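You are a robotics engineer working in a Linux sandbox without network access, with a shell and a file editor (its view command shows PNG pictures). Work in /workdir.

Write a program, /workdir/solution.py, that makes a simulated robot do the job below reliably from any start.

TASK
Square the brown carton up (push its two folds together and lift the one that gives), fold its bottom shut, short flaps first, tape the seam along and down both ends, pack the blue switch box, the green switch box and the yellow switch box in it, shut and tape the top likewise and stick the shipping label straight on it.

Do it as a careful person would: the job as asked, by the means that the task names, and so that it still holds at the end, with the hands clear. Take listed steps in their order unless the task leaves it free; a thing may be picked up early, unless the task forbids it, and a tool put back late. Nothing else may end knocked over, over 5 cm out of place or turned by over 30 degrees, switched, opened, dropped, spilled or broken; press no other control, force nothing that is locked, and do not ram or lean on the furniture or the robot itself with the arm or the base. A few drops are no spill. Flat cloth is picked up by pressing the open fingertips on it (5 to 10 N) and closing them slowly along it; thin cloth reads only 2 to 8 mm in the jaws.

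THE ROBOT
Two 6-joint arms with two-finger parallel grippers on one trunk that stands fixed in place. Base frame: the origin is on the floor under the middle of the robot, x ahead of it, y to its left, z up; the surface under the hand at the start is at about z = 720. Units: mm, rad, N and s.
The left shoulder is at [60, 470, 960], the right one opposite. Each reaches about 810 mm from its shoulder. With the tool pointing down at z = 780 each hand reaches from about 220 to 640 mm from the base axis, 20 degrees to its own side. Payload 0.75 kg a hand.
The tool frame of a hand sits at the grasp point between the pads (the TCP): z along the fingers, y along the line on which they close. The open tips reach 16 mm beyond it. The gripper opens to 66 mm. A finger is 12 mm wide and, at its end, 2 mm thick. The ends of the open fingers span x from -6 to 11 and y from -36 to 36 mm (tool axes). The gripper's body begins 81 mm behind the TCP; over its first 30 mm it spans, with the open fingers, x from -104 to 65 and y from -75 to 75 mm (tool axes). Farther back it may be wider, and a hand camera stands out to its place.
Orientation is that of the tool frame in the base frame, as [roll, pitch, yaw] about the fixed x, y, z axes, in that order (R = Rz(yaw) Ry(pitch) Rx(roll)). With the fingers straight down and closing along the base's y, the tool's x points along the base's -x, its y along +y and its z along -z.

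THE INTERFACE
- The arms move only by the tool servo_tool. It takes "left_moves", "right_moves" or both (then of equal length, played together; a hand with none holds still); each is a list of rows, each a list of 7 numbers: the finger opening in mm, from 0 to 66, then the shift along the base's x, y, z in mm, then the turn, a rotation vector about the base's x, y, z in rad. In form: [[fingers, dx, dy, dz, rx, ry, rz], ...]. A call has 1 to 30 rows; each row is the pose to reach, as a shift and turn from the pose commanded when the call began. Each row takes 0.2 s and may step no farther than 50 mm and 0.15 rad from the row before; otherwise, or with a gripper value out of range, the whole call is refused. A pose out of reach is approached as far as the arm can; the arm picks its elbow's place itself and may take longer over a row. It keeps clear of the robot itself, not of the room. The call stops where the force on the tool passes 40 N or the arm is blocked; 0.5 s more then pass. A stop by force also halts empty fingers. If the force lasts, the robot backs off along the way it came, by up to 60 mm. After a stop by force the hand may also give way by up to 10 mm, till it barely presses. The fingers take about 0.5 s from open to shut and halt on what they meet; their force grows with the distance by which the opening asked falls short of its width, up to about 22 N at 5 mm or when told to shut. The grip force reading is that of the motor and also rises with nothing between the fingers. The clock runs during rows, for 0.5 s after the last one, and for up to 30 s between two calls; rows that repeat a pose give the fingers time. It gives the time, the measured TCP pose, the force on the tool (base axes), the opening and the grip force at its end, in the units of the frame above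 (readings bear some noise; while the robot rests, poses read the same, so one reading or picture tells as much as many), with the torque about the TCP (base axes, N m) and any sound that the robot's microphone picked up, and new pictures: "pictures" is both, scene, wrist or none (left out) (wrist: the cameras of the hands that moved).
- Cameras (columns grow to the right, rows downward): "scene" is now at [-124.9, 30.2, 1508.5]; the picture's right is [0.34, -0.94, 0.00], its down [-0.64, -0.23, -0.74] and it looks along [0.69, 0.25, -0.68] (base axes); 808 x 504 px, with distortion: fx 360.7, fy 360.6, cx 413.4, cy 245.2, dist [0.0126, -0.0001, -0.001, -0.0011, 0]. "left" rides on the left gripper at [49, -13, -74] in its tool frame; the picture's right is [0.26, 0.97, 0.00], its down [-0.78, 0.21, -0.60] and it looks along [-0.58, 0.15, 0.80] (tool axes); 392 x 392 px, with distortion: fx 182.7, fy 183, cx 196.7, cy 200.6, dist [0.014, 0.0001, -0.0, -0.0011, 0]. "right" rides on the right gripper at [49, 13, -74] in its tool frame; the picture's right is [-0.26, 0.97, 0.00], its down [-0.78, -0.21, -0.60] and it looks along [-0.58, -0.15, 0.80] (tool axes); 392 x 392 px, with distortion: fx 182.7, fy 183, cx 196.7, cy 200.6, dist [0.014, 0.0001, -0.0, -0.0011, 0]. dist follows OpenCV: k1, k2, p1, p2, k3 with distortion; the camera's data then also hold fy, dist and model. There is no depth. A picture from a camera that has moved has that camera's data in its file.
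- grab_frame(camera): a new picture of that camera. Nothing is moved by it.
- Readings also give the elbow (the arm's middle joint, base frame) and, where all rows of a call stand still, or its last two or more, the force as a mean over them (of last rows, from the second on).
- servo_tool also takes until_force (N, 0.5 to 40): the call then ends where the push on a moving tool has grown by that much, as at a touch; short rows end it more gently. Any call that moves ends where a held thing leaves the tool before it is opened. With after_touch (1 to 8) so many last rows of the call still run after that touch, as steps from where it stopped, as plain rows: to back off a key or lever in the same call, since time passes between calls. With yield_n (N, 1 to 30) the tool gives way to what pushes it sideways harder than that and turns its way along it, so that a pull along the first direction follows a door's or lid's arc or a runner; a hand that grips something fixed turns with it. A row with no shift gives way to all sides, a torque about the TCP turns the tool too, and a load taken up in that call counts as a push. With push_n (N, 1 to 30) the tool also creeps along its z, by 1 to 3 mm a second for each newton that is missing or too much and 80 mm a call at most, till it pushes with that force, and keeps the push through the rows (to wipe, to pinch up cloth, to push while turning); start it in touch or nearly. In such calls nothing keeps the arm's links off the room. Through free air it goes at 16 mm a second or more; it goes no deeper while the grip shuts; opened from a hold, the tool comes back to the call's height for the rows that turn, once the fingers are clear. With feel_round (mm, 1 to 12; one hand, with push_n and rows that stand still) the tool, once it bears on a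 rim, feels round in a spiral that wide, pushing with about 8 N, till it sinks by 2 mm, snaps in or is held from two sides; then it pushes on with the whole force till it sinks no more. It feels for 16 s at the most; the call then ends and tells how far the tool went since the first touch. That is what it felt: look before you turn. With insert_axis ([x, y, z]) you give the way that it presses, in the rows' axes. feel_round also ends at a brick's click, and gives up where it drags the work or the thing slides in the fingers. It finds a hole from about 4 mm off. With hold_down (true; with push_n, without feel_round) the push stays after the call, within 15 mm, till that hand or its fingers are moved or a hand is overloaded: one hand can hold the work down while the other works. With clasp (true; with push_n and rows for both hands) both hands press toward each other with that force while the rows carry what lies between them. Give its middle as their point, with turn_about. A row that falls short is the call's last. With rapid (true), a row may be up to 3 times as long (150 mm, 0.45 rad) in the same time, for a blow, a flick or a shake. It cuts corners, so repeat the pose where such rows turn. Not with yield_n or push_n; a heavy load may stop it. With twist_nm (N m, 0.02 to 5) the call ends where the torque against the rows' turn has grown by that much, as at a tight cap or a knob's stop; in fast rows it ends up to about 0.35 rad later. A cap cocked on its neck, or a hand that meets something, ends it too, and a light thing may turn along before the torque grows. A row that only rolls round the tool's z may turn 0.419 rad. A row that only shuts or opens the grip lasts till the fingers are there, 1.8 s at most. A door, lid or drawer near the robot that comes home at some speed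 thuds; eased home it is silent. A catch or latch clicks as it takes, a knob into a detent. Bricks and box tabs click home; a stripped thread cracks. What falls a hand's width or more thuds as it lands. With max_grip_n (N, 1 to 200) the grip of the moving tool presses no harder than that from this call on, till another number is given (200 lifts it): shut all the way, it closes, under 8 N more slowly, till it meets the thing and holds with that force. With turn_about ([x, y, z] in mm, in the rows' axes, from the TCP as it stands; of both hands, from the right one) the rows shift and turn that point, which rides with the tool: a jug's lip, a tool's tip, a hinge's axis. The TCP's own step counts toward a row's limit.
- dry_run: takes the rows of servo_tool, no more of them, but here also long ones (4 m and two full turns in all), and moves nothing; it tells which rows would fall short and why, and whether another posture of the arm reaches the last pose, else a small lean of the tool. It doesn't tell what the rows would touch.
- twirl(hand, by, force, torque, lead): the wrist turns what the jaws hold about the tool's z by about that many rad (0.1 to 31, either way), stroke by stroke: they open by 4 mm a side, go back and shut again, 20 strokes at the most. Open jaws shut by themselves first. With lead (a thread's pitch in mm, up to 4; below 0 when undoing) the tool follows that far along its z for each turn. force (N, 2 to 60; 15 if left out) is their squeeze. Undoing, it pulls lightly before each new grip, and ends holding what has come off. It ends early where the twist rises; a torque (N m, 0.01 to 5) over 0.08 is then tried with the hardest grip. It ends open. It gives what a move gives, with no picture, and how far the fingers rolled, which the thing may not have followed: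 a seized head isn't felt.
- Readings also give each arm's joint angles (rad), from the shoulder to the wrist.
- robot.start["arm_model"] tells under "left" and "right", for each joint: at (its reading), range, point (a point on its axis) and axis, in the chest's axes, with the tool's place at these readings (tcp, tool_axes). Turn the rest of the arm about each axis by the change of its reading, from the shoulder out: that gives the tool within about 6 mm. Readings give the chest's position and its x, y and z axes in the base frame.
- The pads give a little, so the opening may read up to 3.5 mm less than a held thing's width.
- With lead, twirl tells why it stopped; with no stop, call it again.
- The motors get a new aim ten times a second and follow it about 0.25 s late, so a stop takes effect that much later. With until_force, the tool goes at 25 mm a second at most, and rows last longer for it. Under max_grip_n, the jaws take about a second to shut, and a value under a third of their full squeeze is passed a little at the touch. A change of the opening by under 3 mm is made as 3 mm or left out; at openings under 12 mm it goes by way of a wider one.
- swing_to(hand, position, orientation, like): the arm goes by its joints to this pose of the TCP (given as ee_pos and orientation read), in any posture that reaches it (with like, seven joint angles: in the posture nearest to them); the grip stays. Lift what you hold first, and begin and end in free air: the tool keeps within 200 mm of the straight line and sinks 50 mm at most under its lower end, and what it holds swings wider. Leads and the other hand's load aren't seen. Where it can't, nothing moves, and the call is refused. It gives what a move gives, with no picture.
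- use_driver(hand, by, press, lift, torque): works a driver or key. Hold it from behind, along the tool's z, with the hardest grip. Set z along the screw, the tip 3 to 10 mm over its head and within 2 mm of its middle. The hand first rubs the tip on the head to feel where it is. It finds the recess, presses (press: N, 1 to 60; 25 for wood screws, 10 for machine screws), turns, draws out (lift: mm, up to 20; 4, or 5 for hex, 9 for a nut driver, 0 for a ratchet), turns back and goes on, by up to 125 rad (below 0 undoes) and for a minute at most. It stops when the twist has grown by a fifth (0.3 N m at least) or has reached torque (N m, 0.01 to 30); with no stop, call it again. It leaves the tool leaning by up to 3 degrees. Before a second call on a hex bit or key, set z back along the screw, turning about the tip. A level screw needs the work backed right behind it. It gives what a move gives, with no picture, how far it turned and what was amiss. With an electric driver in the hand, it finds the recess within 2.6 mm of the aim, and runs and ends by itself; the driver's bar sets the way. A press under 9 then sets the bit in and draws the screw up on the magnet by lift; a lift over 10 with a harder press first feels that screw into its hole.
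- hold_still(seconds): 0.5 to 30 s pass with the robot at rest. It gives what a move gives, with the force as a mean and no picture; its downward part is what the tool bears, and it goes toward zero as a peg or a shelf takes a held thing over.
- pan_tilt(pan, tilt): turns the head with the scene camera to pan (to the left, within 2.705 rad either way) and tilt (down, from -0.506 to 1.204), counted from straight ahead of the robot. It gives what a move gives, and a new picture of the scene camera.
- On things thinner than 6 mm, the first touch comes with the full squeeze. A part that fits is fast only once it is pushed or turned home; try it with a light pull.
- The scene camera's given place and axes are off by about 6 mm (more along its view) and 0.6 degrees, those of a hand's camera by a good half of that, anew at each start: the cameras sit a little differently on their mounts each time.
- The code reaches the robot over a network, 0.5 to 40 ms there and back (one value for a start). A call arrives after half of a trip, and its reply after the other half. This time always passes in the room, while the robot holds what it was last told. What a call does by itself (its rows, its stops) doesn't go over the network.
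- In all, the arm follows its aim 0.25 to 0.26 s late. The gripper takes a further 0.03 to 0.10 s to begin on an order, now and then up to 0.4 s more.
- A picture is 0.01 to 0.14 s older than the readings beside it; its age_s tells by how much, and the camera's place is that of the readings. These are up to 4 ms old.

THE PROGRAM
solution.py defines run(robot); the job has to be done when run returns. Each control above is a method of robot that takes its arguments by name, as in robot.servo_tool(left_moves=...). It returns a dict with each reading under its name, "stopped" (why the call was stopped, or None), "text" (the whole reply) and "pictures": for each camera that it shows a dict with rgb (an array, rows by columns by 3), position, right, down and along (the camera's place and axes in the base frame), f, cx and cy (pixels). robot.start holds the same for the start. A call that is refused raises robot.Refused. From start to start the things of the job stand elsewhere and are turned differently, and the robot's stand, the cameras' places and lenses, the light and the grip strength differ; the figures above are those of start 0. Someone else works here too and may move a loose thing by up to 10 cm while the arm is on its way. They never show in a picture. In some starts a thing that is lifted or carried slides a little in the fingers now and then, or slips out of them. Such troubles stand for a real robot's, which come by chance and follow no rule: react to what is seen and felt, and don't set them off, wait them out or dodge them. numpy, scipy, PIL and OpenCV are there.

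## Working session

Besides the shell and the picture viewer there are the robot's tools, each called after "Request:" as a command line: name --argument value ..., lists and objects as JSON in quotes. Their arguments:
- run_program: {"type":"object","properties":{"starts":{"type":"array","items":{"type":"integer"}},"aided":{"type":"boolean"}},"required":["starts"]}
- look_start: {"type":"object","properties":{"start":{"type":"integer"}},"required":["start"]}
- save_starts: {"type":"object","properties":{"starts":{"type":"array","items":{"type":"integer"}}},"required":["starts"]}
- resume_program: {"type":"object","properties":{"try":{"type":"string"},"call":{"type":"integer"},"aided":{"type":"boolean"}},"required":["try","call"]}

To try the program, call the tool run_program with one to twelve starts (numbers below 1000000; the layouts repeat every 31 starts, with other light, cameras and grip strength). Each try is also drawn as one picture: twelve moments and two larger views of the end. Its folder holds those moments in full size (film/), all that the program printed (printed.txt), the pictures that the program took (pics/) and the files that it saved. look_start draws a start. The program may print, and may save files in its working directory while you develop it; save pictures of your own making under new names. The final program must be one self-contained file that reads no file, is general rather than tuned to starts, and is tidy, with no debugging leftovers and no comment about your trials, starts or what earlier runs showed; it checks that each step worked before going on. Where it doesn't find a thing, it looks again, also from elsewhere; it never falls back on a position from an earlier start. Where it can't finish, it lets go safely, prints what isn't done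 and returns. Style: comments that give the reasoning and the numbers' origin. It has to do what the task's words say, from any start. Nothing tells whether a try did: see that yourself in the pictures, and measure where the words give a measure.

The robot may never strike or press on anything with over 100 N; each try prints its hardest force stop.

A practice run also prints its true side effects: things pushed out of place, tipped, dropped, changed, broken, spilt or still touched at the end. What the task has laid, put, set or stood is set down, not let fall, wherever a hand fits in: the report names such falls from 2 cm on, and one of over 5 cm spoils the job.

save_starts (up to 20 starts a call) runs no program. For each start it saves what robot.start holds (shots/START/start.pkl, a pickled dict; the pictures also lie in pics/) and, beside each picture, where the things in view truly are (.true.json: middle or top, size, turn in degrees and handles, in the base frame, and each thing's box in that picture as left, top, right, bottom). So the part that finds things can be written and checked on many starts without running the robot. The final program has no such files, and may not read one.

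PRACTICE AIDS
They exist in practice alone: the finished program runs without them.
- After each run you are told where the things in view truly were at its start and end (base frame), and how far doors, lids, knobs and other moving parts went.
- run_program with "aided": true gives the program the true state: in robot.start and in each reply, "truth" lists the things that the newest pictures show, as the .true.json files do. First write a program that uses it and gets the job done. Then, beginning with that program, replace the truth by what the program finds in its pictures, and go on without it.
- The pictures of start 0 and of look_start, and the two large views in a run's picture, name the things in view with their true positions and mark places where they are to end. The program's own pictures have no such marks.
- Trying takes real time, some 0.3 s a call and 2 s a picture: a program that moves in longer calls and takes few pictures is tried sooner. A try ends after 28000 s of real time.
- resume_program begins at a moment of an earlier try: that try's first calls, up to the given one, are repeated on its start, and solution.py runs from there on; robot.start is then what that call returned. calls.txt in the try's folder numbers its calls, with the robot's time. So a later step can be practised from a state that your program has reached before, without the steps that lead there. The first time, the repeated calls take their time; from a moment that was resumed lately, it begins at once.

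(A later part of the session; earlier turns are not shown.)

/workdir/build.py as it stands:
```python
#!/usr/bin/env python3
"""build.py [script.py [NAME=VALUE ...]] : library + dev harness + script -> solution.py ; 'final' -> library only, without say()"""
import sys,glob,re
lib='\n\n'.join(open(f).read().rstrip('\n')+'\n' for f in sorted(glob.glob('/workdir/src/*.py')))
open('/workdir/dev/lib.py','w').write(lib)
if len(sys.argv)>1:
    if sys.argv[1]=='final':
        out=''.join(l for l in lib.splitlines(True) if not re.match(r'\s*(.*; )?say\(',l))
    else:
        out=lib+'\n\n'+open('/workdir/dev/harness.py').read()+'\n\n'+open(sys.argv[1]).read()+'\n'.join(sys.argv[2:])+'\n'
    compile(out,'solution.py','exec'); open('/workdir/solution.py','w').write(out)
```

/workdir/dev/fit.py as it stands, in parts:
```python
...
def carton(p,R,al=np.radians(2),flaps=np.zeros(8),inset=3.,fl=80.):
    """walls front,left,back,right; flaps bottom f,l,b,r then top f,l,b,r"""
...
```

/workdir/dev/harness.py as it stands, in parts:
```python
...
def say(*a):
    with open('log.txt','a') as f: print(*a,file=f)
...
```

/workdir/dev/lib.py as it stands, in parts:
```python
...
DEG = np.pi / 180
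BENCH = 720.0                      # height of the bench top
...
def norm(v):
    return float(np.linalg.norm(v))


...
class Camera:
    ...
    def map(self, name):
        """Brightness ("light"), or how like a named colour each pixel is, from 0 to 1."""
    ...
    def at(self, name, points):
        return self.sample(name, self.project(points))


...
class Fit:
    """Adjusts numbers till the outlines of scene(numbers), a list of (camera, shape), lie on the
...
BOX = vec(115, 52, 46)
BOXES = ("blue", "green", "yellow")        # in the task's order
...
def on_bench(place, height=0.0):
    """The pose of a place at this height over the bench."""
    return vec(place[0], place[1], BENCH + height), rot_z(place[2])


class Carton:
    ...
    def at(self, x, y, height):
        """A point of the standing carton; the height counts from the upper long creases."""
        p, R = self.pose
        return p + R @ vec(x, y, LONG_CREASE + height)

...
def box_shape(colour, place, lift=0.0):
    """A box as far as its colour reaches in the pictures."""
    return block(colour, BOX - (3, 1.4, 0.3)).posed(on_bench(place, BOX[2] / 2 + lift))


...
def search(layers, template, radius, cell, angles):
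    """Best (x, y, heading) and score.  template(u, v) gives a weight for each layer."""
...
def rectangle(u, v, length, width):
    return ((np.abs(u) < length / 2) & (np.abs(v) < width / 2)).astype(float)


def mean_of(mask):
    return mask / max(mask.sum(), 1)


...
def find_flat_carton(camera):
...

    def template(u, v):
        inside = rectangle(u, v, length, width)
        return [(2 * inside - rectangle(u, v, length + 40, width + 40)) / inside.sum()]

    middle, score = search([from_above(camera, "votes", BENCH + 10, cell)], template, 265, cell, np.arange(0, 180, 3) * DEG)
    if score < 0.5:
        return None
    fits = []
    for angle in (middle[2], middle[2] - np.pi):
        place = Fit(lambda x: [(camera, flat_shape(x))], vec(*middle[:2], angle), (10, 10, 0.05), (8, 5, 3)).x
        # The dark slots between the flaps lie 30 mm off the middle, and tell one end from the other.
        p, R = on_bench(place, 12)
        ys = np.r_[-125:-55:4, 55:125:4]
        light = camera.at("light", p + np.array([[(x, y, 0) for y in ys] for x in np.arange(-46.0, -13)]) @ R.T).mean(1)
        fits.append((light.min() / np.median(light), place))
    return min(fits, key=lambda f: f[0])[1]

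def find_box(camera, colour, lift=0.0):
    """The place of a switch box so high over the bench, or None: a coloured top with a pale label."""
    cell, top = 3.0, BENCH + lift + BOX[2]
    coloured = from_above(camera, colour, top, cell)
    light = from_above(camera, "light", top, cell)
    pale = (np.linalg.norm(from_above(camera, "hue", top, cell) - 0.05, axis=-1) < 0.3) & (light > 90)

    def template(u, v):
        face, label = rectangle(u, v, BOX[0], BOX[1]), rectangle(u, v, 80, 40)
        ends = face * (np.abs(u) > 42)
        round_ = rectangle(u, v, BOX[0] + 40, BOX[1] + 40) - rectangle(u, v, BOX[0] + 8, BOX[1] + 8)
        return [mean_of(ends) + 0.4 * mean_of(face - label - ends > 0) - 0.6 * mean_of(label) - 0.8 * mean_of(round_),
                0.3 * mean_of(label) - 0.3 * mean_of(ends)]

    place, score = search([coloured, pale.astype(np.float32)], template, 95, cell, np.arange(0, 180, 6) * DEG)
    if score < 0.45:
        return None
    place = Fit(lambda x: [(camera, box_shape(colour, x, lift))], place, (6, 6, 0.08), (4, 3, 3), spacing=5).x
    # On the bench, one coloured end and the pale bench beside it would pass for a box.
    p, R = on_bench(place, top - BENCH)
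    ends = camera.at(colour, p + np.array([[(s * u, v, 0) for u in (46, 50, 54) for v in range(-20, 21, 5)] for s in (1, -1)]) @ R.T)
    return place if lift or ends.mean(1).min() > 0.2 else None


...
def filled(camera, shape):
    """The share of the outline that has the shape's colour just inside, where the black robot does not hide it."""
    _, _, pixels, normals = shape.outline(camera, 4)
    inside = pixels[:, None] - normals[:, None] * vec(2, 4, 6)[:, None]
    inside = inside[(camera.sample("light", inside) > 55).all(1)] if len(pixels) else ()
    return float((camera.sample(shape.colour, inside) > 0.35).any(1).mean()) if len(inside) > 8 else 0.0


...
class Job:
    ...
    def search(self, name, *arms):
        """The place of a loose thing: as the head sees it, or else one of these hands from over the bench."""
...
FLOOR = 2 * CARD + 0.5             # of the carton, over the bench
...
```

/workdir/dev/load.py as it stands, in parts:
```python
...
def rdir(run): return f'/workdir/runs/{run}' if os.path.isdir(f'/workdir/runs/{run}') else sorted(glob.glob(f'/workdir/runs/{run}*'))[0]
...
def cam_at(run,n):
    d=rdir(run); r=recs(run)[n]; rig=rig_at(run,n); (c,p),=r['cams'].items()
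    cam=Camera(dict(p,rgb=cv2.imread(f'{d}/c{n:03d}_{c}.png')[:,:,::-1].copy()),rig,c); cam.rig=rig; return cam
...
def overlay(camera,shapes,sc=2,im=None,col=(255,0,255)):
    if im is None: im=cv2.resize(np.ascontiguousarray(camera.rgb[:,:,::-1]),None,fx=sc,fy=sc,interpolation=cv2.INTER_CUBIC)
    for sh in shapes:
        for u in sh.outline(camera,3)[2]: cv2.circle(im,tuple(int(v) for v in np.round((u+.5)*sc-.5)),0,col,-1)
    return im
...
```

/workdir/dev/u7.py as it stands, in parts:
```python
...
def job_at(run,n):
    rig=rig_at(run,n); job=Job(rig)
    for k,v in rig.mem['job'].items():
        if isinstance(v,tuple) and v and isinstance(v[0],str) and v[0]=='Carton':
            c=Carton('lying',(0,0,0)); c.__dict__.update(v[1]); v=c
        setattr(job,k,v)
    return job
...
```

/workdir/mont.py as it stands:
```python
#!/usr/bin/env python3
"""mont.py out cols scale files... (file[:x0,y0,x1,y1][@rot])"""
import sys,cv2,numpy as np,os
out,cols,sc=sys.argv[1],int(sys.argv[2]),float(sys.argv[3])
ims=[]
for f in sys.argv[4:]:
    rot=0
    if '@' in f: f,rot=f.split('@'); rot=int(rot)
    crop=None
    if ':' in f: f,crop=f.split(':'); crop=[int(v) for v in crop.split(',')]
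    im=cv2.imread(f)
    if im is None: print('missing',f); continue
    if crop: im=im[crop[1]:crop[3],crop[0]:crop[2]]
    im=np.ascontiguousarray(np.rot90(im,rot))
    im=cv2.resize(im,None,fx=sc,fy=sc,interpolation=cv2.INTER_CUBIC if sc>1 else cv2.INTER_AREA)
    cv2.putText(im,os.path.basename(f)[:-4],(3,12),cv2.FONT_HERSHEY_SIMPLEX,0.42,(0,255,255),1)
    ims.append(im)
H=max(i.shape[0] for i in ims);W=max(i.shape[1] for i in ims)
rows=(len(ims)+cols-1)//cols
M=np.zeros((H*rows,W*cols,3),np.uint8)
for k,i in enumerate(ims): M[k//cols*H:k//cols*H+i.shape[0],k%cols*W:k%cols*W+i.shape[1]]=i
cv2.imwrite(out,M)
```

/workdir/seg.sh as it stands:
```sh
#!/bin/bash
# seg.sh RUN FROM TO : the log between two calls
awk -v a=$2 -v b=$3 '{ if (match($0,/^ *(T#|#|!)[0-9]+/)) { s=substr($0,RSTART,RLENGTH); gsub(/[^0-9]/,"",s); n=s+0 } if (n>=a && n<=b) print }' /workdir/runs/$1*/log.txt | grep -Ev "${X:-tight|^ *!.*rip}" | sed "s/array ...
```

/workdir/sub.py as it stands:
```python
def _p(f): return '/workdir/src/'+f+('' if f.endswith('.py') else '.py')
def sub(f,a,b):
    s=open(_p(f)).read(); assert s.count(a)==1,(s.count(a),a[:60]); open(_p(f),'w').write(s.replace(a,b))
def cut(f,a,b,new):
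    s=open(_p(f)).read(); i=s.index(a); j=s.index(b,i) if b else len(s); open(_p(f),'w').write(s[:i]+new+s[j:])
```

```bash
cd /workdir; cat dev/u7.py; cat dev/t10.py; ls runs/110_start203/ | grep -v state | grep -v '^c[0-9]' | head -20; ls runs/110_start203/ | grep 'c28[0-9]'; ./seg.sh 110_start203 270 300 | cut -c1-200
```

```text
from load import *
import lib
def job_at(run,n):
    rig=rig_at(run,n); job=Job(rig)
    for k,v in rig.mem['job'].items():
        if isinstance(v,tuple) and v and isinstance(v[0],str) and v[0]=='Carton':
            c=Carton('lying',(0,0,0)); c.__dict__.update(v[1]); v=c
        setattr(job,k,v)
    return job
if __name__=='__main__':
    job=job_at('099_start129',46)
    print({k:v/(1,1,DEG) for k,v in job.places.items()}, job.carton.place/(1,1,DEG))
    for k,t in job.rig.truth.items(): print(k,t.get('centre'),t.get('yaw'))
    start=job.carton.place
    things = {name: bulk_of(name, place) for name, place in job.places.items()}
    print({name: clearance(placed(FLAT_PRINT, start), shape) for name, shape in things.items()})
    goal=vec(348,-244,-90*DEG)
    print({name: clearance(placed(FLAT_PRINT, *between(start,goal)), shape) for name, shape in things.items()})
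    cam=cam_at('099_start129',46)
    im=overlay(cam,list(things.values())+[job.carton.shape()],2)
    cv2.imwrite('/workdir/v/b.png',im[300:1000,500:1616])
from u7 import *
import lib
job=job_at('110_start208',281)
print({k:v/(1,1,DEG) for k,v in job.places.items()}, job.carton.place/(1,1,DEG))
carton=job.carton; goal=carton.changed(place=WORK); tilt=0
start, frames, lift = carton.pose, [], 0
for k in np.linspace(0, 1, 7):
    height = lift + carton.foot
    frames.append(compose(on_bench(carton.place + k * (goal.place - carton.place), height), (np.zeros(3), rot_x(-k * tilt))))
down=frames[-1]
def clasping(arm, frame, roll, dip, gap=0.0):
    s = SIDE[arm.side]
    return (*compose(frame, hand_at(vec(-s * (LENGTH / 2 + CARD + gap), *spot), rot_x(roll * DEG) @ aim(90 - 90 * s, dip))), 0.0)
arm=job.right
for spot in ((0,15),(0,30)):
  for dip in (15,20,30,40,50):
    row=[]
    for roll in (-45,-20,0,15,30,45,60,75,90):
        path=[raised(clasping(arm, start, roll, dip, 40), 30), clasping(arm, start, roll, dip, 14),
         *(clasping(arm, frame, roll, dip) for frame in (start, *frames, down)),
         clasping(arm, down, roll, dip, 14), raised(clasping(arm, down, roll, dip, 45), 40)]
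        row.append(f'{job.merit(arm,path,job.things("carton")):5.0f}')
    print(spot,dip,*row)
# the overturned box
for run,n in (('110_start203',59),('110_start203',284)):
    cam=cam_at(run,n); print(find_box(cam,'blue'))
for spot,side in (((450,-480),'right'),((450,170),'left'),((620,-280),'right'),((580,0),'left'),((520,-750),'right')):
    s=vec(*spot,BENCH)
    print(spot,[round(joint_room(inverse(side,*viewing(s, aim(heading(s - shoulder(side)) / DEG, dip), 400))),2) for dip in (105,95,85,75)])
calls.txt
film
film.png
idx.txt
log.pkl
log.txt
pics
printed.txt
solution.py
c282_right.png
c284_scene.png
c286_right.png
#271 step.stand_up R 342 -193 891 e -1 1 1 a0 F -1 -2 0 w66 | 
#272 step.stand_up R 344 -193 916 e 1 1 3 a1 F 2 0 -1 w4 | 
 pinch 3.7
#273 step.stand_up R 496 -171 879 e -1 1 7 a1 F -6 -3 8 w3 | 
 pinch 2.6
#274 step.stand_up R 496 -171 873 e -1 1 2 a0 F -1 0 1 w30 | 
#275 nd_up.back_off R 495 -171 942 e -2 1 0 a0 F 1 0 -0 w30 | 
 gun? [ 444. -524. 6.] 0.71
 found upright [ 414.8 -203.7 -69.2] corner 90 flaps [ 0. 4. -4. 3.] share 0.93
== STEP 6 packing the boxes call 277
 gun? [ 444. -524. 6.] 0.71
 found upright [ 414.6 -203.3 -69. ] corner 90 flaps [ 0. 5. -4. 2.] share 0.91
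#281 k_inside.begin R 410 -205 934 e -3 -1 1 a0 F -2 -2 0 w66 | 
#289 search.begin L 356 239 994 e -0 -3 -0 a0 F -3 2 -0 w66 | 
 TROUBLE the left hand cannot reach its work
 gun? [ 444. -524. 6.] 0.71
 found upright [ 414.7 -203.5 -69. ] corner 90 flaps [ 0. 7. -4. 2.] share 0.90
 TROUBLE the left hand cannot reach its work
 gun? [ 444. -524. 6.] 0.71
 found upright [ 414.7 -203.5 -69. ] corner 90 flaps [ 0. 7. -4. 2.] share 0.89
 TROUBLE the left hand cannot reach its work
 gun? [ 444. -524. 6.] 0.71
 found upright [ 414.8 -203.5 -68.9] corner 90 flaps [ 0. 8. -4. 2.] share 0.91
 TROUBLE the left hand cannot reach its work
 gun? [ 444. -524. 6.] 0.71
 found upright [ 414.8 -203.5 -69. ] corner 90 flaps [ 0. 9. -4. 2.] share 0.90
 TROUBLE the left hand cannot reach its work
 gun? [ 444. -524. 6.] 0.71
 found upright [ 414.8 -203.5 -68.9] corner 90 flaps [ 0. 9. -4. 2.] share 0.90
 TROUBLE the left hand cannot reach its work
 gun? [ 444. -524. 6.] 0.71
 found upright [ 414.5 -203. -69. ] corner 90 flaps [ 0. 9. -4. 2.] share 0.88
 TROUBLE the left hand cannot reach its work
 gun? [ 444. -524. 6.] 0.71
 found upright [ 414.8 -203.4 -69. ] corner 90 flaps [ 0. 10. -4. 2.] share 0.89
 TROUBLE the left hand cannot reach its work
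 gun? [ 444. -524. 6.] 0.71
 found upright [ 414.7 -203.4 -69. ] corner 90 flaps [ 0. 10. -4. 2.] share 0.87
 TROUBLE the left hand cannot reach its work
 gun? [ 444. -524. 6.] 0.71
 found upright [ 414.7 -203.2 -68.9] corner 90 flaps [ 0. 10. -4. 2.] share 0.89
 TROUBLE the left hand cannot reach its work
 gun? [ 444. -524. 6.] 0.71
 found upright [ 414.7 -203.5 -69. ] corner 90 flaps [ 0. 10. -4. 2.] share 0.91
 TROUBLE the left hand cannot reach its work
 gun? [ 444. -524. 6.] 0.71
 found upright [ 414.8 -203.5 -69. ] corner 90 flaps [ 0. 11. -4. 2.] share 0.92
 TROUBLE the left hand cannot reach its work
 gun? [ 444. -524. 6.] 0.71
 found upright [ 414.7 -203.3 -69. ] corner 90 flaps [ 0. 11. -4. 2.] share 0.89
 TROUBLE the left hand cannot reach its work
 gun? [ 444. -524. 6.] 0.71
 found upright [ 414.8 -203.4 -69. ] corner 90 flaps [ 0. 11. -4. 2.] share 0.89
 TROUBLE the left hand cannot reach its work
 gun? [ 444. -524. 6.] 0.71
 found upright [ 414.7 -203.5 -68.9] corner 90 flaps [ 0. 11. -4. 2.] share 0.89
 TROUBLE the left hand cannot reach its work
 gun? [ 444. -524. 6.] 0.7
 found upright [ 414.5 -203.1 -69. ] corner 90 flaps [ 0. 11. -4. 2.] share 0.89
 TROUBLE the left hand cannot reach its work
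 gun? [ 444. -524. 6.] 0.71
 found upright [ 414.6 -203.1 -69. ] corner 90 flaps [ 0. 11. -4. 2.] share 0.89
 TROUBLE the left hand cannot reach its work
 gun? [ 444. -524. 6.] 0.71
 found upright [ 414.8 -203.4 -68.9] corner 90 flaps [ 0. 11. -4. 2.] share 0.89
 TROUBLE the left hand cannot reach its work
 gun? [ 444. -524. 6.] 0.71
 found upright [ 414.8 -203.4 -68.9] corner 90 flaps [ 0. 11. -4. 2.] share 0.89
 TROUBLE the left hand cannot reach its work
 gun? [ 444. -524. 6.] 0.71
 found upright [ 414.7 -203.4 -69. ] corner 90 flaps [ 0. 12. -4. 2.] share 0.89
 TROUBLE the left hand cannot reach its work
 gun? [ 444. -524. 6.] 0.7
 found upright [ 414.8 -203.4 -69. ] corner 90 flaps [ 0. 12. -4. 2.] share 0.89
 TROUBLE the left hand cannot reach its work
 gun? [ 444. -524. 6.] 0.71
 found upright [ 414.7 -203.4 -68.9] corner 90 flaps [ 0. 12. -4. 2.] share 0.89
 TROUBLE the left hand cannot reach its work
 gun? [ 444. -524. 6.] 0.71
 found upright [ 414.7 -203.3 -68.9] corner 90 flaps [ 0. 12. -4. 2.] share 0.88
 TROUBLE the left hand cannot reach its work
 gun? [ 444. -524. 6.] 0.71
 found upright [ 414.8 -203.4 -68.9] corner 90 flaps [ 0. 12. -4. 2.] share 0.91
 TROUBLE the left hand cannot reach its work
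 gun? [ 444. -524. 6.] 0.71
 found upright [ 414.7 -203.4 -69. ] corner 90 flaps [ 0. 12. -4. 2.] share 0.90
 TROUBLE the left hand cannot reach its work
 gun? [ 444. -524. 6.] 0.71
 found upright [ 414.7 -203.4 -69. ] corner 90 flaps [ 0. 12. -4. 2.] share 0.89
 TROUBLE the left hand cannot reach its work
 gun? [ 444. -524. 6.] 0.71
 found upright [ 414.6 -203.1 -68.8] corner 90 flaps [ 0. 12. -4. 2.] share 0.87
 TROUBLE the left hand cannot reach its work
 gun? [ 444. -524. 6.] 0.71
 found upright [ 414.7 -203.4 -68.9] corner 90 flaps [ 0. 12. -4. 2.] share 0.89
 TROUBLE the left hand cannot reach its work
 gun? [ 444. -524. 6.] 0.71
 found upright [ 414.7 -203.3 -68.9] corner 90 flaps [ 0. 12. -4. 2.] share 0.89
 TROUBLE the left hand cannot reach its work
 gun? [ 444. -524. 6.] 0.71
 found upright [ 414.7 -203.3 -68.9] corner 90 flaps [ 0. 12. -4. 2.] share 0.87
 TROUBLE the left hand cannot reach its work
GAVE UP the left hand cannot reach its work
calls 730 sim 1407 real 2553 cpu 334
```

```bash
cd /workdir; python3 mont.py v/a.png 2 1.6 runs/110_start203/c284_scene.png:100,120,700,504 runs/110_start203/c286_right.png; ls runs/110_start203/ | grep -E 'c(5[0-9]|29[0-9])_'; cat dev/load.py | head -60
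```

```text
c290_left.png
c293_right.png
c295_scene.png
c296_scene.png
c298_right.png
import sys,pickle,glob; sys.path.insert(0,'/workdir/dev')
from lib import *
np.set_printoptions(suppress=True,precision=1,linewidth=200)
_c={}
import os
def rdir(run): return f'/workdir/runs/{run}' if os.path.isdir(f'/workdir/runs/{run}') else sorted(glob.glob(f'/workdir/runs/{run}*'))[0]
def recs(run):
    if run not in _c:
        o={}
        with open(rdir(run)+'/log.pkl','rb') as f:
            while True:
                try: r=pickle.load(f); o[r['n']]=r
                except EOFError: break
        _c[run]=o
    return _c[run]
def rig_at(run,n):
    d=rdir(run); r=recs(run)[n]
    class B: start=r['reading']
    rig=Rig(B); arms,rig.head,rig.mem=pickle.load(open(f'{d}/state_{n:03d}.pkl','rb'))
    for a,s in zip(rig.arms,arms): a.__dict__.update(s)
    rig.truth={t['name'].replace('brown carton','c').replace(' switch box',''):dict(t,n=n) for t in r.get('truth') or []}; rig.n=n
    return rig
def cam_at(run,n):
    d=rdir(run); r=recs(run)[n]; rig=rig_at(run,n); (c,p),=r['cams'].items()
    cam=Camera(dict(p,rgb=cv2.imread(f'{d}/c{n:03d}_{c}.png')[:,:,::-1].copy()),rig,c); cam.rig=rig; return cam
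def ortho(cam,pose,us,vs,h,sc=3,grid=20):
    U,V=np.meshgrid(np.arange(us[0],us[1],1/sc),np.arange(vs[1],vs[0],-1/sc))
    px=cam.project(pose[0]+np.stack([U,V,np.full_like(U,h)],-1)@pose[1].T).astype(np.float32)
    im=cv2.remap(np.ascontiguousarray(cam.rgb[:,:,::-1]),px,None,cv2.INTER_CUBIC)
    if grid:
        for u in range(int(np.ceil(us[0]/grid))*grid,us[1],grid):
            for v in range(int(np.ceil(vs[0]/grid))*grid,vs[1],grid): cv2.drawMarker(im,(int((u-us[0])*sc),int((vs[1]-v)*sc)),(0,255,255) if u==0 or v==0 else (255,255,0),cv2.MARKER_CROSS,5)
    return im
def overlay(camera,shapes,sc=2,im=None,col=(255,0,255)):
    if im is None: im=cv2.resize(np.ascontiguousarray(camera.rgb[:,:,::-1]),None,fx=sc,fy=sc,interpolation=cv2.INTER_CUBIC)
    for sh in shapes:
        for u in sh.outline(camera,3)[2]: cv2.circle(im,tuple(int(v) for v in np.round((u+.5)*sc-.5)),0,col,-1)
    return im
def sheet(ims,cols,name='/workdir/v/b.png'):
    h=max(i.shape[0] for i in ims); w=max(i.shape[1] for i in ims); o=np.zeros((h*-(-len(ims)//cols),w*cols,3),np.uint8)
    for k,i in enumerate(ims): o[k//cols*h:k//cols*h+i.shape[0],k%cols*w:k%cols*w+i.shape[1]]=i
    cv2.imwrite(name,o)
```

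View /workdir/v/a.png

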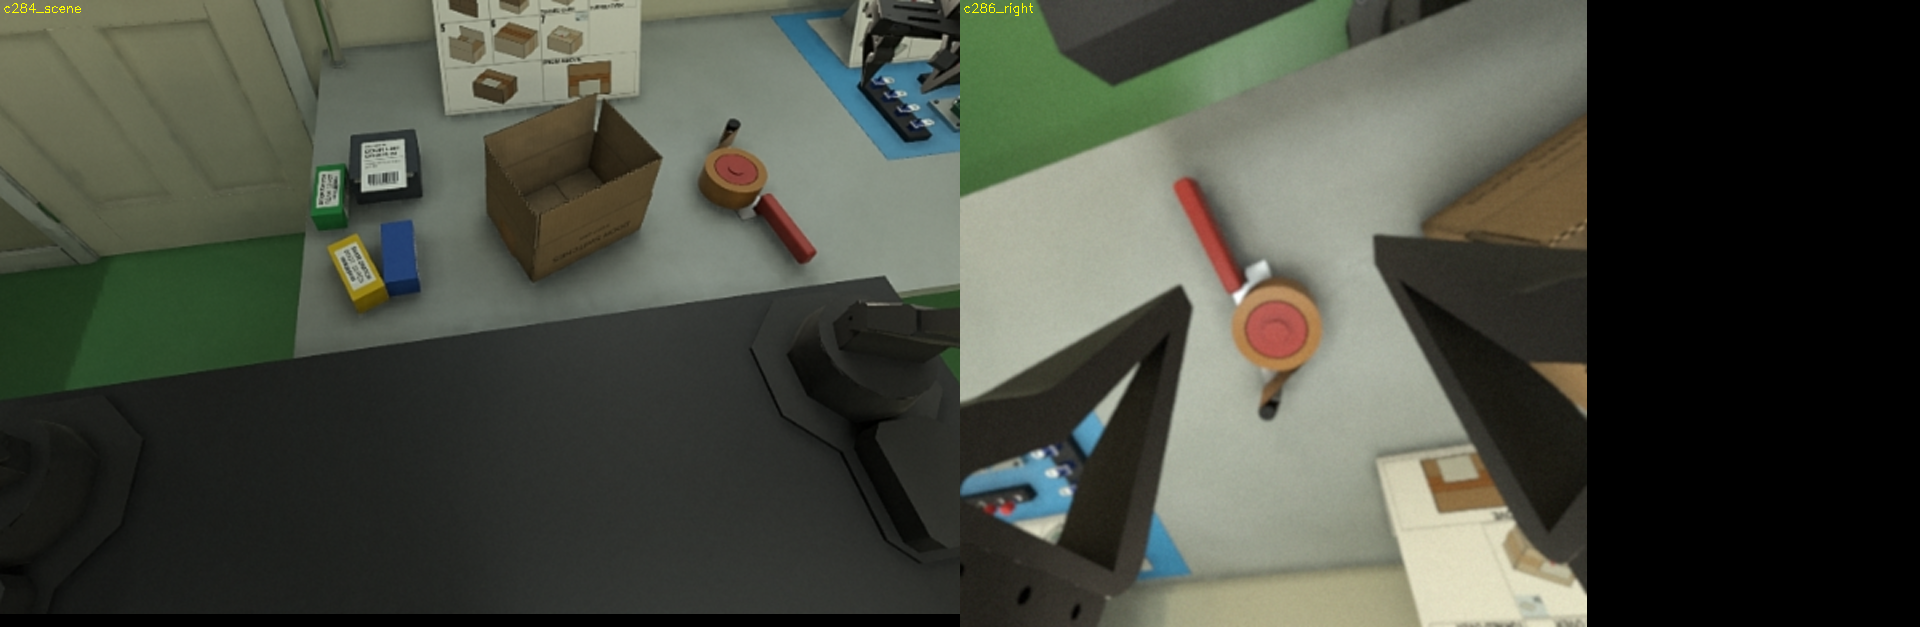

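```bash
cd /workdir; cat > e.py <<'EOF'
from sub import *
sub('e_find.py','''    """The place of a switch box so high over the bench, or None: a coloured top with a pale label."""''',
'''    """The place of a switch box so high over the bench, or None: a coloured top with a pale label,
    or without one if the box has rolled over."""''')
sub('e_find.py','''    def template(u, v):
        face, label = rectangle(u, v, BOX[0], BOX[1]), rectangle(u, v, 80, 40)
        ends = face * (np.abs(u) > 42)
        round_ = rectangle(u, v, BOX[0] + 40, BOX[1] + 40) - rectangle(u, v, BOX[0] + 8, BOX[1] + 8)
        return [mean_of(ends) + 0.4 * mean_of(face - label - ends > 0) - 0.6 * mean_of(label) - 0.8 * mean_of(round_),
                0.3 * mean_of(label) - 0.3 * mean_of(ends)]

    place, score = search([coloured, pale.astype(np.float32)], template, 95, cell, np.arange(0, 180, 6) * DEG)
    if score < 0.45:
        return None
    place = Fit(lambda x: [(camera, box_shape(colour, x, lift))], place, (6, 6, 0.08), (4, 3, 3), spacing=5).x
    # On the bench, one coloured end and the pale bench beside it would pass for a box.
    p, R = on_bench(place, top - BENCH)
    ends = camera.at(colour, p + np.array([[(s * u, v, 0) for u in (46, 50, 54) for v in range(-20, 21, 5)] for s in (1, -1)]) @ R.T)
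    return place if lift or ends.mean(1).min() > 0.2 else None
''','''    def around(u, v):
        return mean_of(rectangle(u, v, BOX[0] + 40, BOX[1] + 40) - rectangle(u, v, BOX[0] + 8, BOX[1] + 8))

    def labelled(u, v):
        face, label = rectangle(u, v, *BOX[:2]), rectangle(u, v, 80, 40)
        ends = face * (np.abs(u) > 42)
        return [mean_of(ends) + 0.4 * mean_of(face - label - ends > 0) - 0.6 * mean_of(label) - 0.8 * around(u, v),
                0.3 * mean_of(label) - 0.3 * mean_of(ends)]

    def plain(u, v):
        return [mean_of(rectangle(u, v, *BOX[:2])) - around(u, v)]

    for template, least in ((labelled, 0.45), (plain, 0.55)):
        place, score = search([coloured, pale.astype(np.float32)], template, 95, cell, np.arange(0, 180, 6) * DEG)
        say('      ?',template.__name__,colour,place/(1,1,DEG),round(score,2))
        if score > least:
            place = Fit(lambda x: [(camera, box_shape(colour, x, lift))], place, (6, 6, 0.08), (4, 3, 3), spacing=5).x
            # On the bench, one coloured end and the pale bench beside it would pass for a box.
            p, R = on_bench(place, top - BENCH)
            ends = camera.at(colour, p + np.array([[(s * u, v, 0) for u in (46, 50, 54) for v in range(-20, 21, 5)] for s in (1, -1)]) @ R.T)
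            if lift or ends.mean(1).min() > 0.2:
                return place
    return None
''')
EOF
python3 e.py && python3 build.py && cd dev && cat > t11.py <<'EOF'
from u7 import *
import lib
for run,n in (('110_start203',284),('110_start203',290),('110_start203',295)):
    cam=cam_at(run,n); print(run,n,find_box(cam,'blue'))
    ims=[]
cam=cam_at('110_start203',284); p=find_box(cam,'blue')
if p is not None:
    cv2.imwrite('/workdir/v/b.png',overlay(cam,[box_shape('blue',p)],4)[800:1400,1100:1700])
EOF
python3 t11.py; grep -n "def say" -A6 lib.py
```

```text
Traceback (most recent call last):
  File "/workdir/dev/t11.py", line 4, in <module>
    cam=cam_at(run,n); print(run,n,find_box(cam,'blue'))
                                   ~~~~~~~~^^^^^^^^^^^^
  File "/workdir/dev/lib.py", line 770, in find_box
    say('      ?',template.__name__,colour,place/(1,1,DEG),round(score,2))
    ^^^
NameError: name 'say' is not defined
```

```bash
cd /workdir; cat build.py; grep -n "say" dev/lib.py | head -5; grep -n "def say" -A8 dev/*.py | head -30
```

```text
#!/usr/bin/env python3
"""build.py [script.py [NAME=VALUE ...]] : library + dev harness + script -> solution.py ; 'final' -> library only, without say()"""
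import sys,glob,re
lib='\n\n'.join(open(f).read().rstrip('\n')+'\n' for f in sorted(glob.glob('/workdir/src/*.py')))
open('/workdir/dev/lib.py','w').write(lib)
if len(sys.argv)>1:
    if sys.argv[1]=='final':
        out=''.join(l for l in lib.splitlines(True) if not re.match(r'\s*(.*; )?say\(',l))
    else:
        out=lib+'\n\n'+open('/workdir/dev/harness.py').read()+'\n\n'+open(sys.argv[1]).read()+'\n'.join(sys.argv[2:])+'\n'
    compile(out,'solution.py','exec'); open('/workdir/solution.py','w').write(out)
770:        say('      ?',template.__name__,colour,place/(1,1,DEG),round(score,2))
792:    say('   gun?',place/(1,1,DEG),round(score,2))
1050:        say('   mount',fit.x,round(np.abs(fit.fun).max(),1))
1095:                say("   survey",round(fit.share,2),fit.x[6:12]/DEG,fit.x[18:24]/DEG)
1265:    say('   drag',name,place/(1,1,DEG),_,room,arm.side,path[3][0]-path[2][0],path[0][1][:,2])
dev/bot.py:2:def say(*a):
dev/bot.py-3-    with open('log.txt','a') as f: print(*a,file=f)
dev/bot.py-4-from kin import *
dev/bot.py-5-np.set_printoptions(suppress=True,precision=2,linewidth=200)
dev/bot.py-6-class Bot:
dev/bot.py-7-    def __init__(s,robot,state=None):
dev/bot.py-8-        s.r=robot; s.last=robot.start; s.n=0; s.log=[]
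dev/bot.py-9-        s.g={h:66. for h in SIDE}; s.cmd={h:s.pose(h) for h in SIDE}
dev/bot.py-10-        s.verbose=True; s.mem={}
--
dev/harness.py:4:def say(*a):
dev/harness.py-5-    with open('log.txt','a') as f: print(*a,file=f)
dev/harness.py-6-def _where():
dev/harness.py-7-    fs=[f.name for f in _tb.extract_stack()[:-2] if f.filename.endswith('solution.py')]
dev/harness.py-8-    fs=[f for f in fs if f not in('play','move','swing','run','main','call','grip','<module>','<lambda>','<listcomp>','<dictcomp>','look')]
dev/harness.py-9-    return '.'.join(fs[-2:])
dev/harness.py-10-def _plain(o):
dev/harness.py-11-    if isinstance(o,tuple) and o and isinstance(o[0],Arm): return ('Arm',o[0].side,*o[1:])
dev/harness.py-12-    if isinstance(o,Carton): return ('Carton',dict(o.__dict__))
--
dev/sim.py:5:def say(*a): LOG.append(' '.join(str(x) for x in a))
dev/sim.py-6-lib.say=say
dev/sim.py-7-class F: share=0.9
dev/sim.py-8-class FakeFit:
dev/sim.py-9-    def __init__(s,scene,start,*a,**k): s.x=np.array(start,float); s.share=.9; s.misses=np.zeros(9); s.expected=9
dev/sim.py-10-def where():
dev/sim.py-11-    fs=[f.name for f in traceback.extract_stack()[:-2] if f.filename.endswith('lib.py')]
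dev/sim.py-12-    return [f for f in fs if f not in('play','move','swing','grip','<lambda>','<listcomp>','<dictcomp>','back_off','let_go','go','roll','squeeze')]
dev/sim.py-13-def fake(s):
```

```bash
cd /workdir/dev && cat > t11.py <<'EOF'
from u7 import *
import lib
L=[]
lib.say=lambda *a: L.append(a)
for run,n in (('110_start203',284),('110_start203',290),('110_start203',295)):
    L.clear(); cam=cam_at(run,n); print(run,n,find_box(cam,'blue'),[(a[1],a[3],a[4]) for a in L])
cam=cam_at('110_start203',284); p=find_box(cam,'blue')
if p is not None:
    cv2.imwrite('/workdir/v/b.png',overlay(cam,[box_shape('blue',p)],4)[800:1400,1100:1700])
import re
for s in range(200,212):
    run=f'110_start{s}'
    ns=sorted(int(re.search(r'c(\d+)_',f.split('/')[-1]).group(1)) for f in glob.glob(rdir(run)+'/c*_scene.png'))
    rs=sorted(int(re.search(r'c(\d+)_',f.split('/')[-1]).group(1)) for f in glob.glob(rdir(run)+'/c*_right.png'))
    out=[]
    for n in (ns[-1],ns[-8],rs[-1],rs[-4]):
        cam=cam_at(run,n)
        for c in BOXES:
            L.clear(); p=find_box(cam,c); out.append('/'.join(f'{a[4]:.2f}' for a in L)+('*' if p is not None else ''))
        out.append('|')
    print(s,*out)
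EOF
python3 t11.py
```

```text
110_start203 284 [362.6  85.1   0. ] [('labelled', array([243.,  76.,   0.]), 0.55), ('plain', array([357.,  85.,   0.]), 0.77)]
110_start203 290 None [('labelled', array([444., 118.,  36.]), 0.6), ('plain', array([402.,  94.,  96.]), 0.24)]
110_start203 295 [362.5  85.1   0. ] [('labelled', array([243.,  76.,   0.]), 0.55), ('plain', array([357.,  85.,   0.]), 0.77)]
200 0.35/0.36 0.37/0.33 0.40/0.26 | 0.35/0.36 0.37/0.33 0.38/0.26 | 0.39/0.35 0.36/0.37 0.36/0.22 | 0.26/0.00 0.40/0.38 0.41/0.22 |
201 0.35/0.35 0.36/0.46 0.47* | 0.35/0.35 0.43/0.46 0.47* | 0.39/0.41 0.28/0.35 0.44/0.21 | 0.29/0.00 0.37/0.28 0.42/0.16 |
202 0.33/0.43 0.36/0.32 0.43/0.24 | 0.33/0.43 0.39/0.32 0.37/0.24 | 0.33/0.28 0.37/0.32 0.37/0.27 | 0.28/0.00 0.39/0.35 0.45/0.20 |
203 0.56/0.77* 1.19* 1.17* | 0.55/0.77* 1.19* 1.16* | 0.29/0.00 0.29/0.00 0.46/0.22 | 0.29/0.00 0.29/0.00 0.45/0.22 |
204 0.35/0.41 0.37/0.36 0.33/0.27 | 0.35/0.41 0.37/0.36 0.32/0.27 | 0.32/0.34 0.36/0.37 0.42/0.29 | 0.28/0.07 0.40/0.43 0.44/0.19 |
205 0.28/0.06 0.37/0.39 0.38/0.27 | 0.28/0.04 0.37/0.42 0.38/0.28 | 0.34/0.35 0.45/0.38 0.37/0.24 | 0.28/0.00 0.36/0.29 0.40/0.14 |
206 0.45/0.35 0.35/0.31 0.39/0.21 | 0.45/0.35 0.34/0.32 0.39/0.21 | 0.39/0.36 0.40/0.33 0.41/0.22 | 0.26/0.00 0.36/0.31 0.41/0.20 |
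207 0.35/0.33 0.36/0.35 0.48* | 0.35/0.33 0.36/0.36 0.48* | 0.35/0.33 0.37/0.33 0.46* | 0.29/0.10 0.39/0.38 0.56* |
208 0.42/0.38 0.37/0.31 0.37/0.21 | 0.42/0.38 0.37/0.31 0.39/0.21 | 0.44/0.45 0.37/0.33 0.31/0.21 | 0.30/0.00 0.36/0.30 0.42/0.16 |
209 0.35/0.45 0.33/0.29 0.42/0.24 | 0.35/0.45 0.39/0.29 0.45/0.23 | 0.37/0.36 0.45/0.15 0.44/0.21 | 0.26/0.00 0.36/0.37 0.51* |
210 0.28/0.04 0.36/0.35 0.35/0.22 | 0.29/0.02 0.40/0.33 0.35/0.22 | 0.35/0.39 0.39/0.40 0.34/0.22 | 0.28/0.00 0.34/0.29 0.44/0.18 |
211 0.45/0.35 0.35/0.33 0.45* | 0.45/0.35 0.36/0.34 0.47* | 0.35/0.38 0.39/0.35 0.45/0.28 | 0.25/0.00 0.41/0.41 0.40/0.24 |
```

```bash
cd /workdir/dev && cat > t12.py <<'EOF'
from u7 import *
import lib,re,time
L=[]
lib.say=lambda *a: L.append(a)
good,bad=[],[]
t=time.time()
for s in map(int,sys.argv[1:]):
    run=f'110_start{s}'
    ns=sorted(int(re.search(r'c(\d+)_',f.split('/')[-1]).group(1)) for f in glob.glob(rdir(run)+'/c*_scene.png'))
    for n in ns[3::5][:12]:
        try: job=job_at(run,n); cam=cam_at(run,n)
        except Exception as e: continue
        for c in BOXES:
            L.clear(); p=find_box(cam,c)
            if p is None:
                if c in job.places: print(s,n,c,'missed',[a[4] for a in L])
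                continue
            P,R=on_bench(p,46)
            ends = cam.at(c, P + np.array([[(k * u, v, 0) for u in (46, 50, 54) for v in range(-20, 21, 5)] for k in (1, -1)]) @ R.T).mean(1).min()
            rec=(s,n,c,L[-1][1],L[-1][4],round(filled(cam,box_shape(c,p)),2),round(ends,2),np.round(p[:2]))
            if c in job.places and norm(job.places[c][:2]-p[:2])<15: good.append(rec)
            else: bad.append(rec)
print(time.time()-t,len(good))
for r in sorted(good,key=lambda r:r[4])[:8]: print('good',*r)
for r in sorted(good,key=lambda r:r[5])[:4]: print('goodf',*r)
for r in bad: print('bad',*r)
EOF
(python3 t12.py 200 201 202 204 205 > /tmp/a.txt &  python3 t12.py 206 207 208 209 210 211 > /tmp/b.txt; wait); cat /tmp/a.txt /tmp/b.txt
```

```text
201 111 blue missed [0.36, 0.35]
201 146 blue missed [0.52, 0.35]
201 217 blue missed [0.5, 0.35]
202 62 blue missed [0.62, 0.38]
202 89 blue missed [0.46, 0.37]
202 89 yellow missed [0.58, 0.32]
202 117 blue missed [0.41, 0.37]
202 117 yellow missed [0.56, 0.42]
202 199 blue missed [0.35, 0.41]
202 199 green missed [0.76, 0.34]
204 64 green missed [0.54, 0.39]
205 112 blue missed [0.34, 0.09]
205 130 blue missed [0.29, 0.04]
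205 218 blue missed [0.41, 0.1]
112.45337772369385 119
good 205 263 blue labelled 0.53 0.32 0.31 [ 600. -361.]
good 202 62 yellow labelled 0.65 0.65 0.47 [522. 193.]
good 201 72 blue labelled 0.97 0.57 0.69 [ 602. -362.]
good 201 240 blue labelled 0.98 0.56 0.7 [ 602. -362.]
good 205 73 blue labelled 0.98 0.58 0.69 [ 603. -361.]
good 205 249 blue labelled 0.99 0.48 0.69 [ 603. -361.]
good 200 43 blue labelled 1.02 1.0 0.7 [307.  76.]
good 200 99 blue labelled 1.02 1.0 0.69 [307.  76.]
goodf 205 263 blue labelled 0.53 0.32 0.31 [ 600. -361.]
goodf 205 249 blue labelled 0.99 0.48 0.69 [ 603. -361.]
goodf 201 240 blue labelled 0.98 0.56 0.7 [ 602. -362.]
goodf 201 72 blue labelled 0.97 0.57 0.69 [ 602. -362.]
bad 200 290 green labelled 1.23 1.0 0.88 [380. 100.]
bad 200 381 yellow plain 0.65 0.84 0.77 [ 563. -277.]
bad 200 398 yellow labelled 0.66 0.22 0.32 [ 417. -179.]
bad 201 264 blue plain 0.65 0.71 0.48 [ 567. -262.]
bad 201 381 yellow labelled 0.62 0.28 0.29 [ 421. -170.]
bad 204 375 yellow labelled 0.58 0.26 0.26 [ 414. -165.]
bad 205 130 yellow labelled 0.46 0.15 0.22 [ 570. -491.]
bad 205 417 yellow labelled 0.65 0.23 0.26 [ 432. -192.]
206 64 blue missed [0.56, 0.4]
207 124 blue missed [0.61, 0.35]
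208 89 green missed [0.63, 0.42]
208 89 yellow missed [0.64, 0.28]
209 110 blue missed [0.62, 0.46]
210 140 blue missed [0.31, 0.02]
210 175 blue missed [0.48, 0.13]
210 245 blue missed [0.4, 0.1]
211 127 blue missed [0.72, 0.33]
211 127 yellow missed [0.72, 0.45]
135.48132824897766 156
good 206 92 blue labelled 0.69 0.89 0.28 [416. 124.]
good 207 124 green labelled 0.82 0.62 0.28 [420. 200.]
good 210 267 blue labelled 0.87 0.42 0.62 [ 603. -363.]
good 211 64 blue labelled 0.91 0.89 0.56 [407. 107.]
good 211 43 blue labelled 0.93 0.92 0.56 [407. 107.]
good 211 103 blue labelled 0.93 0.92 0.57 [407. 107.]
good 211 206 blue labelled 0.93 0.93 0.56 [407. 107.]
good 211 234 blue labelled 0.93 0.92 0.57 [407. 107.]
goodf 210 267 blue labelled 0.87 0.42 0.62 [ 603. -363.]
goodf 207 61 green labelled 1.21 0.56 0.9 [422. 200.]
goodf 207 236 green labelled 1.2 0.57 0.89 [422. 200.]
goodf 207 43 green labelled 1.2 0.58 0.89 [422. 200.]
bad 206 417 yellow labelled 1.26 0.81 0.94 [340.  24.]
bad 207 407 yellow labelled 0.65 0.29 0.29 [ 423. -171.]
bad 209 110 green labelled 1.31 1.0 0.92 [273. 108.]
bad 209 432 yellow plain 0.66 0.81 0.74 [ 567. -270.]
bad 210 291 blue plain 0.7 0.65 0.58 [ 555. -270.]
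bad 211 387 yellow labelled 1.22 0.97 0.89 [378.  67.]
bad 211 413 yellow labelled 0.64 0.27 0.3 [ 425. -181.]
```

```bash
cd /workdir/dev && cat > t13.py <<'EOF'
from u7 import *
import lib,re,time
L=[]
lib.say=lambda *a: L.append(a)
for s in range(200,212):
    run=f'110_start{s}'
    idx=[l.split() for l in open(rdir(run)+'/idx.txt')]
    ns=[int(l[0]) for l in idx if 'look_inside' in ' '.join(l) and 'grab' in ' '.join(l)]
    out=[]
    for n in ns[-3:]:
        cam=cam_at(run,n)
        for c in BOXES:
            L.clear(); p=find_box(cam,c,FLOOR); out.append('/'.join(f'{a[4]:.2f}' for a in L)+('*' if p is not None else ''))
        out.append('|')
    print(s,*out)
EOF
grep inside ../runs/110_start200/idx.txt | head -4; python3 t13.py
```

```text
200
201
202
203
204
205
206
207
208
209
210
211
```

```bash
cd /workdir/dev; sed -n 285,292p ../runs/110_start200/idx.txt; grep -n "k_inside" ../runs/110_start200/log.txt | cut -c1-60
```

```text
285 11.225999999999999 0.998 0.545 0.0 1.131 -0.347 1.438 1.613 0.679 0.45 0.0 1.143 -0.003 1.649 0.312
286 11.252 0.998 0.536 0.0 0.932 -0.342 1.623 1.534 0.679 0.45 0.0 1.143 -0.003 1.649 0.312
287 11.267999999999999 0.998 0.538 0.0 0.949 -0.342 1.62 1.534 0.679 0.45 0.0 1.143 -0.003 1.649 0.312
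288 11.334000000000001 0.998 0.538 0.0 0.955 -0.342 1.616 1.536 -0.337 -0.445 0.0 1.943 -0.04 1.428 0.01
289 11.418 -0.361 -0.447 0.0 1.941 0.052 1.433 -0.044 -0.339 -0.447 0.0 1.948 -0.04 1.426 0.01
290 11.418 -0.361 -0.447 0.0 1.941 0.052 1.433 -0.044 -0.339 -0.447 0.0 1.948 -0.04 1.426 0.01
291 11.418 -0.361 -0.447 0.0 1.941 0.052 1.433 -0.044 -0.339 -0.447 0.0 1.948 -0.04 1.426 0.01
292 11.532 -0.365 -0.449 0.0 1.946 0.054 1.431 -0.045 0.684 0.447 0.0 1.326 0.002 1.48 0.307
242:#255 k_inside.begin R 405 -201 933 e -2 1 0 a0 F -4 -3 -
307:#338 k_inside.begin R 401 -185 933 e -2 1 0 a0 F -4 -4 0
350:#390 k_inside.begin R 402 -181 933 e -1 2 0 a0 F -4 -2 0
```

```bash
cd /workdir/dev && cat > t13.py <<'EOF'
from u7 import *
import lib,re,time
L=[]
lib.say=lambda *a: L.append(a)
for s in range(200,212):
    run=f'110_start{s}'
    ns=[int(l.split()[0][1:])+1 for l in open(rdir(run)+'/log.txt') if 'k_inside' in l]
    out=[]
    for n in ns[-3:]:
        try: cam=cam_at(run,n)
        except Exception: continue
        for c in BOXES:
            L.clear(); p=find_box(cam,c,FLOOR); out.append('/'.join(f'{a[4]:.2f}' for a in L)+('*' if p is not None else ''))
            if p is not None:
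                job=job_at(run,n); P,R=job.carton.pose; x,y,_=(on_bench(p)[0]-P)@R
                out[-1]+='in' if abs(x)<110 and abs(y)<80 else ''
        out.append('|')
    print(s,*out)
EOF
python3 t13.py
```

```text
200 1.03*in 0.28/0.00 0.41/0.20 | 0.99*in 1.27*in 0.41/0.20 | 0.86*in 1.14*in 1.32*in |
201 1.10*in 0.28/0.00 0.46* | 1.07*in 1.32*in 0.47* | 0.82*in 1.26*in 1.34*in |
202 0.99*in 0.28/0.03 0.40/0.29 | 0.82*in 1.32*in 0.41/0.31 | 0.73*in 1.26*in 1.30*in |
203 0.28/0.05 0.28/0.00 0.39/0.18 |
204 1.11*in 0.32/0.03 0.42/0.31 | 1.08*in 1.32*in 0.45/0.26 | 0.99*in 1.31*in 1.32*in |
205 1.12*in 0.29/0.05 0.45/0.14 | 0.93*in 1.28*in 0.43/0.15 | 0.87*in 1.23*in 1.32*in |
206 0.97*in 1.37*in 0.39/0.15 | 0.92*in 1.33*in 0.39/0.17 | 0.94*in 1.30*in 1.33*in |
207 1.14*in 0.29/0.00 0.34/0.22 | 1.10*in 1.35*in 0.34/0.21 | 0.92*in 1.25*in 1.34*in |
208 0.94*in 0.28/0.00 0.34/0.21 | 0.93*in 1.33*in 0.34/0.21 | 0.88*in 1.21*in 1.39*in |
209 1.07*in 1.34*in 0.36/0.17 | 1.07*in 1.34*in 0.36/0.17 | 0.91*in 1.29*in 1.38*in |
210 1.17*in 0.29/0.08 0.41/0.15 | 1.02*in 1.32*in 0.41/0.14 | 0.95*in 1.29*in 1.36*in |
211 0.98*in 1.37*in 0.42/0.20 | 0.91*in 1.37*in 0.44/0.19 | 0.91*in 1.38*in 1.36*in |
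```

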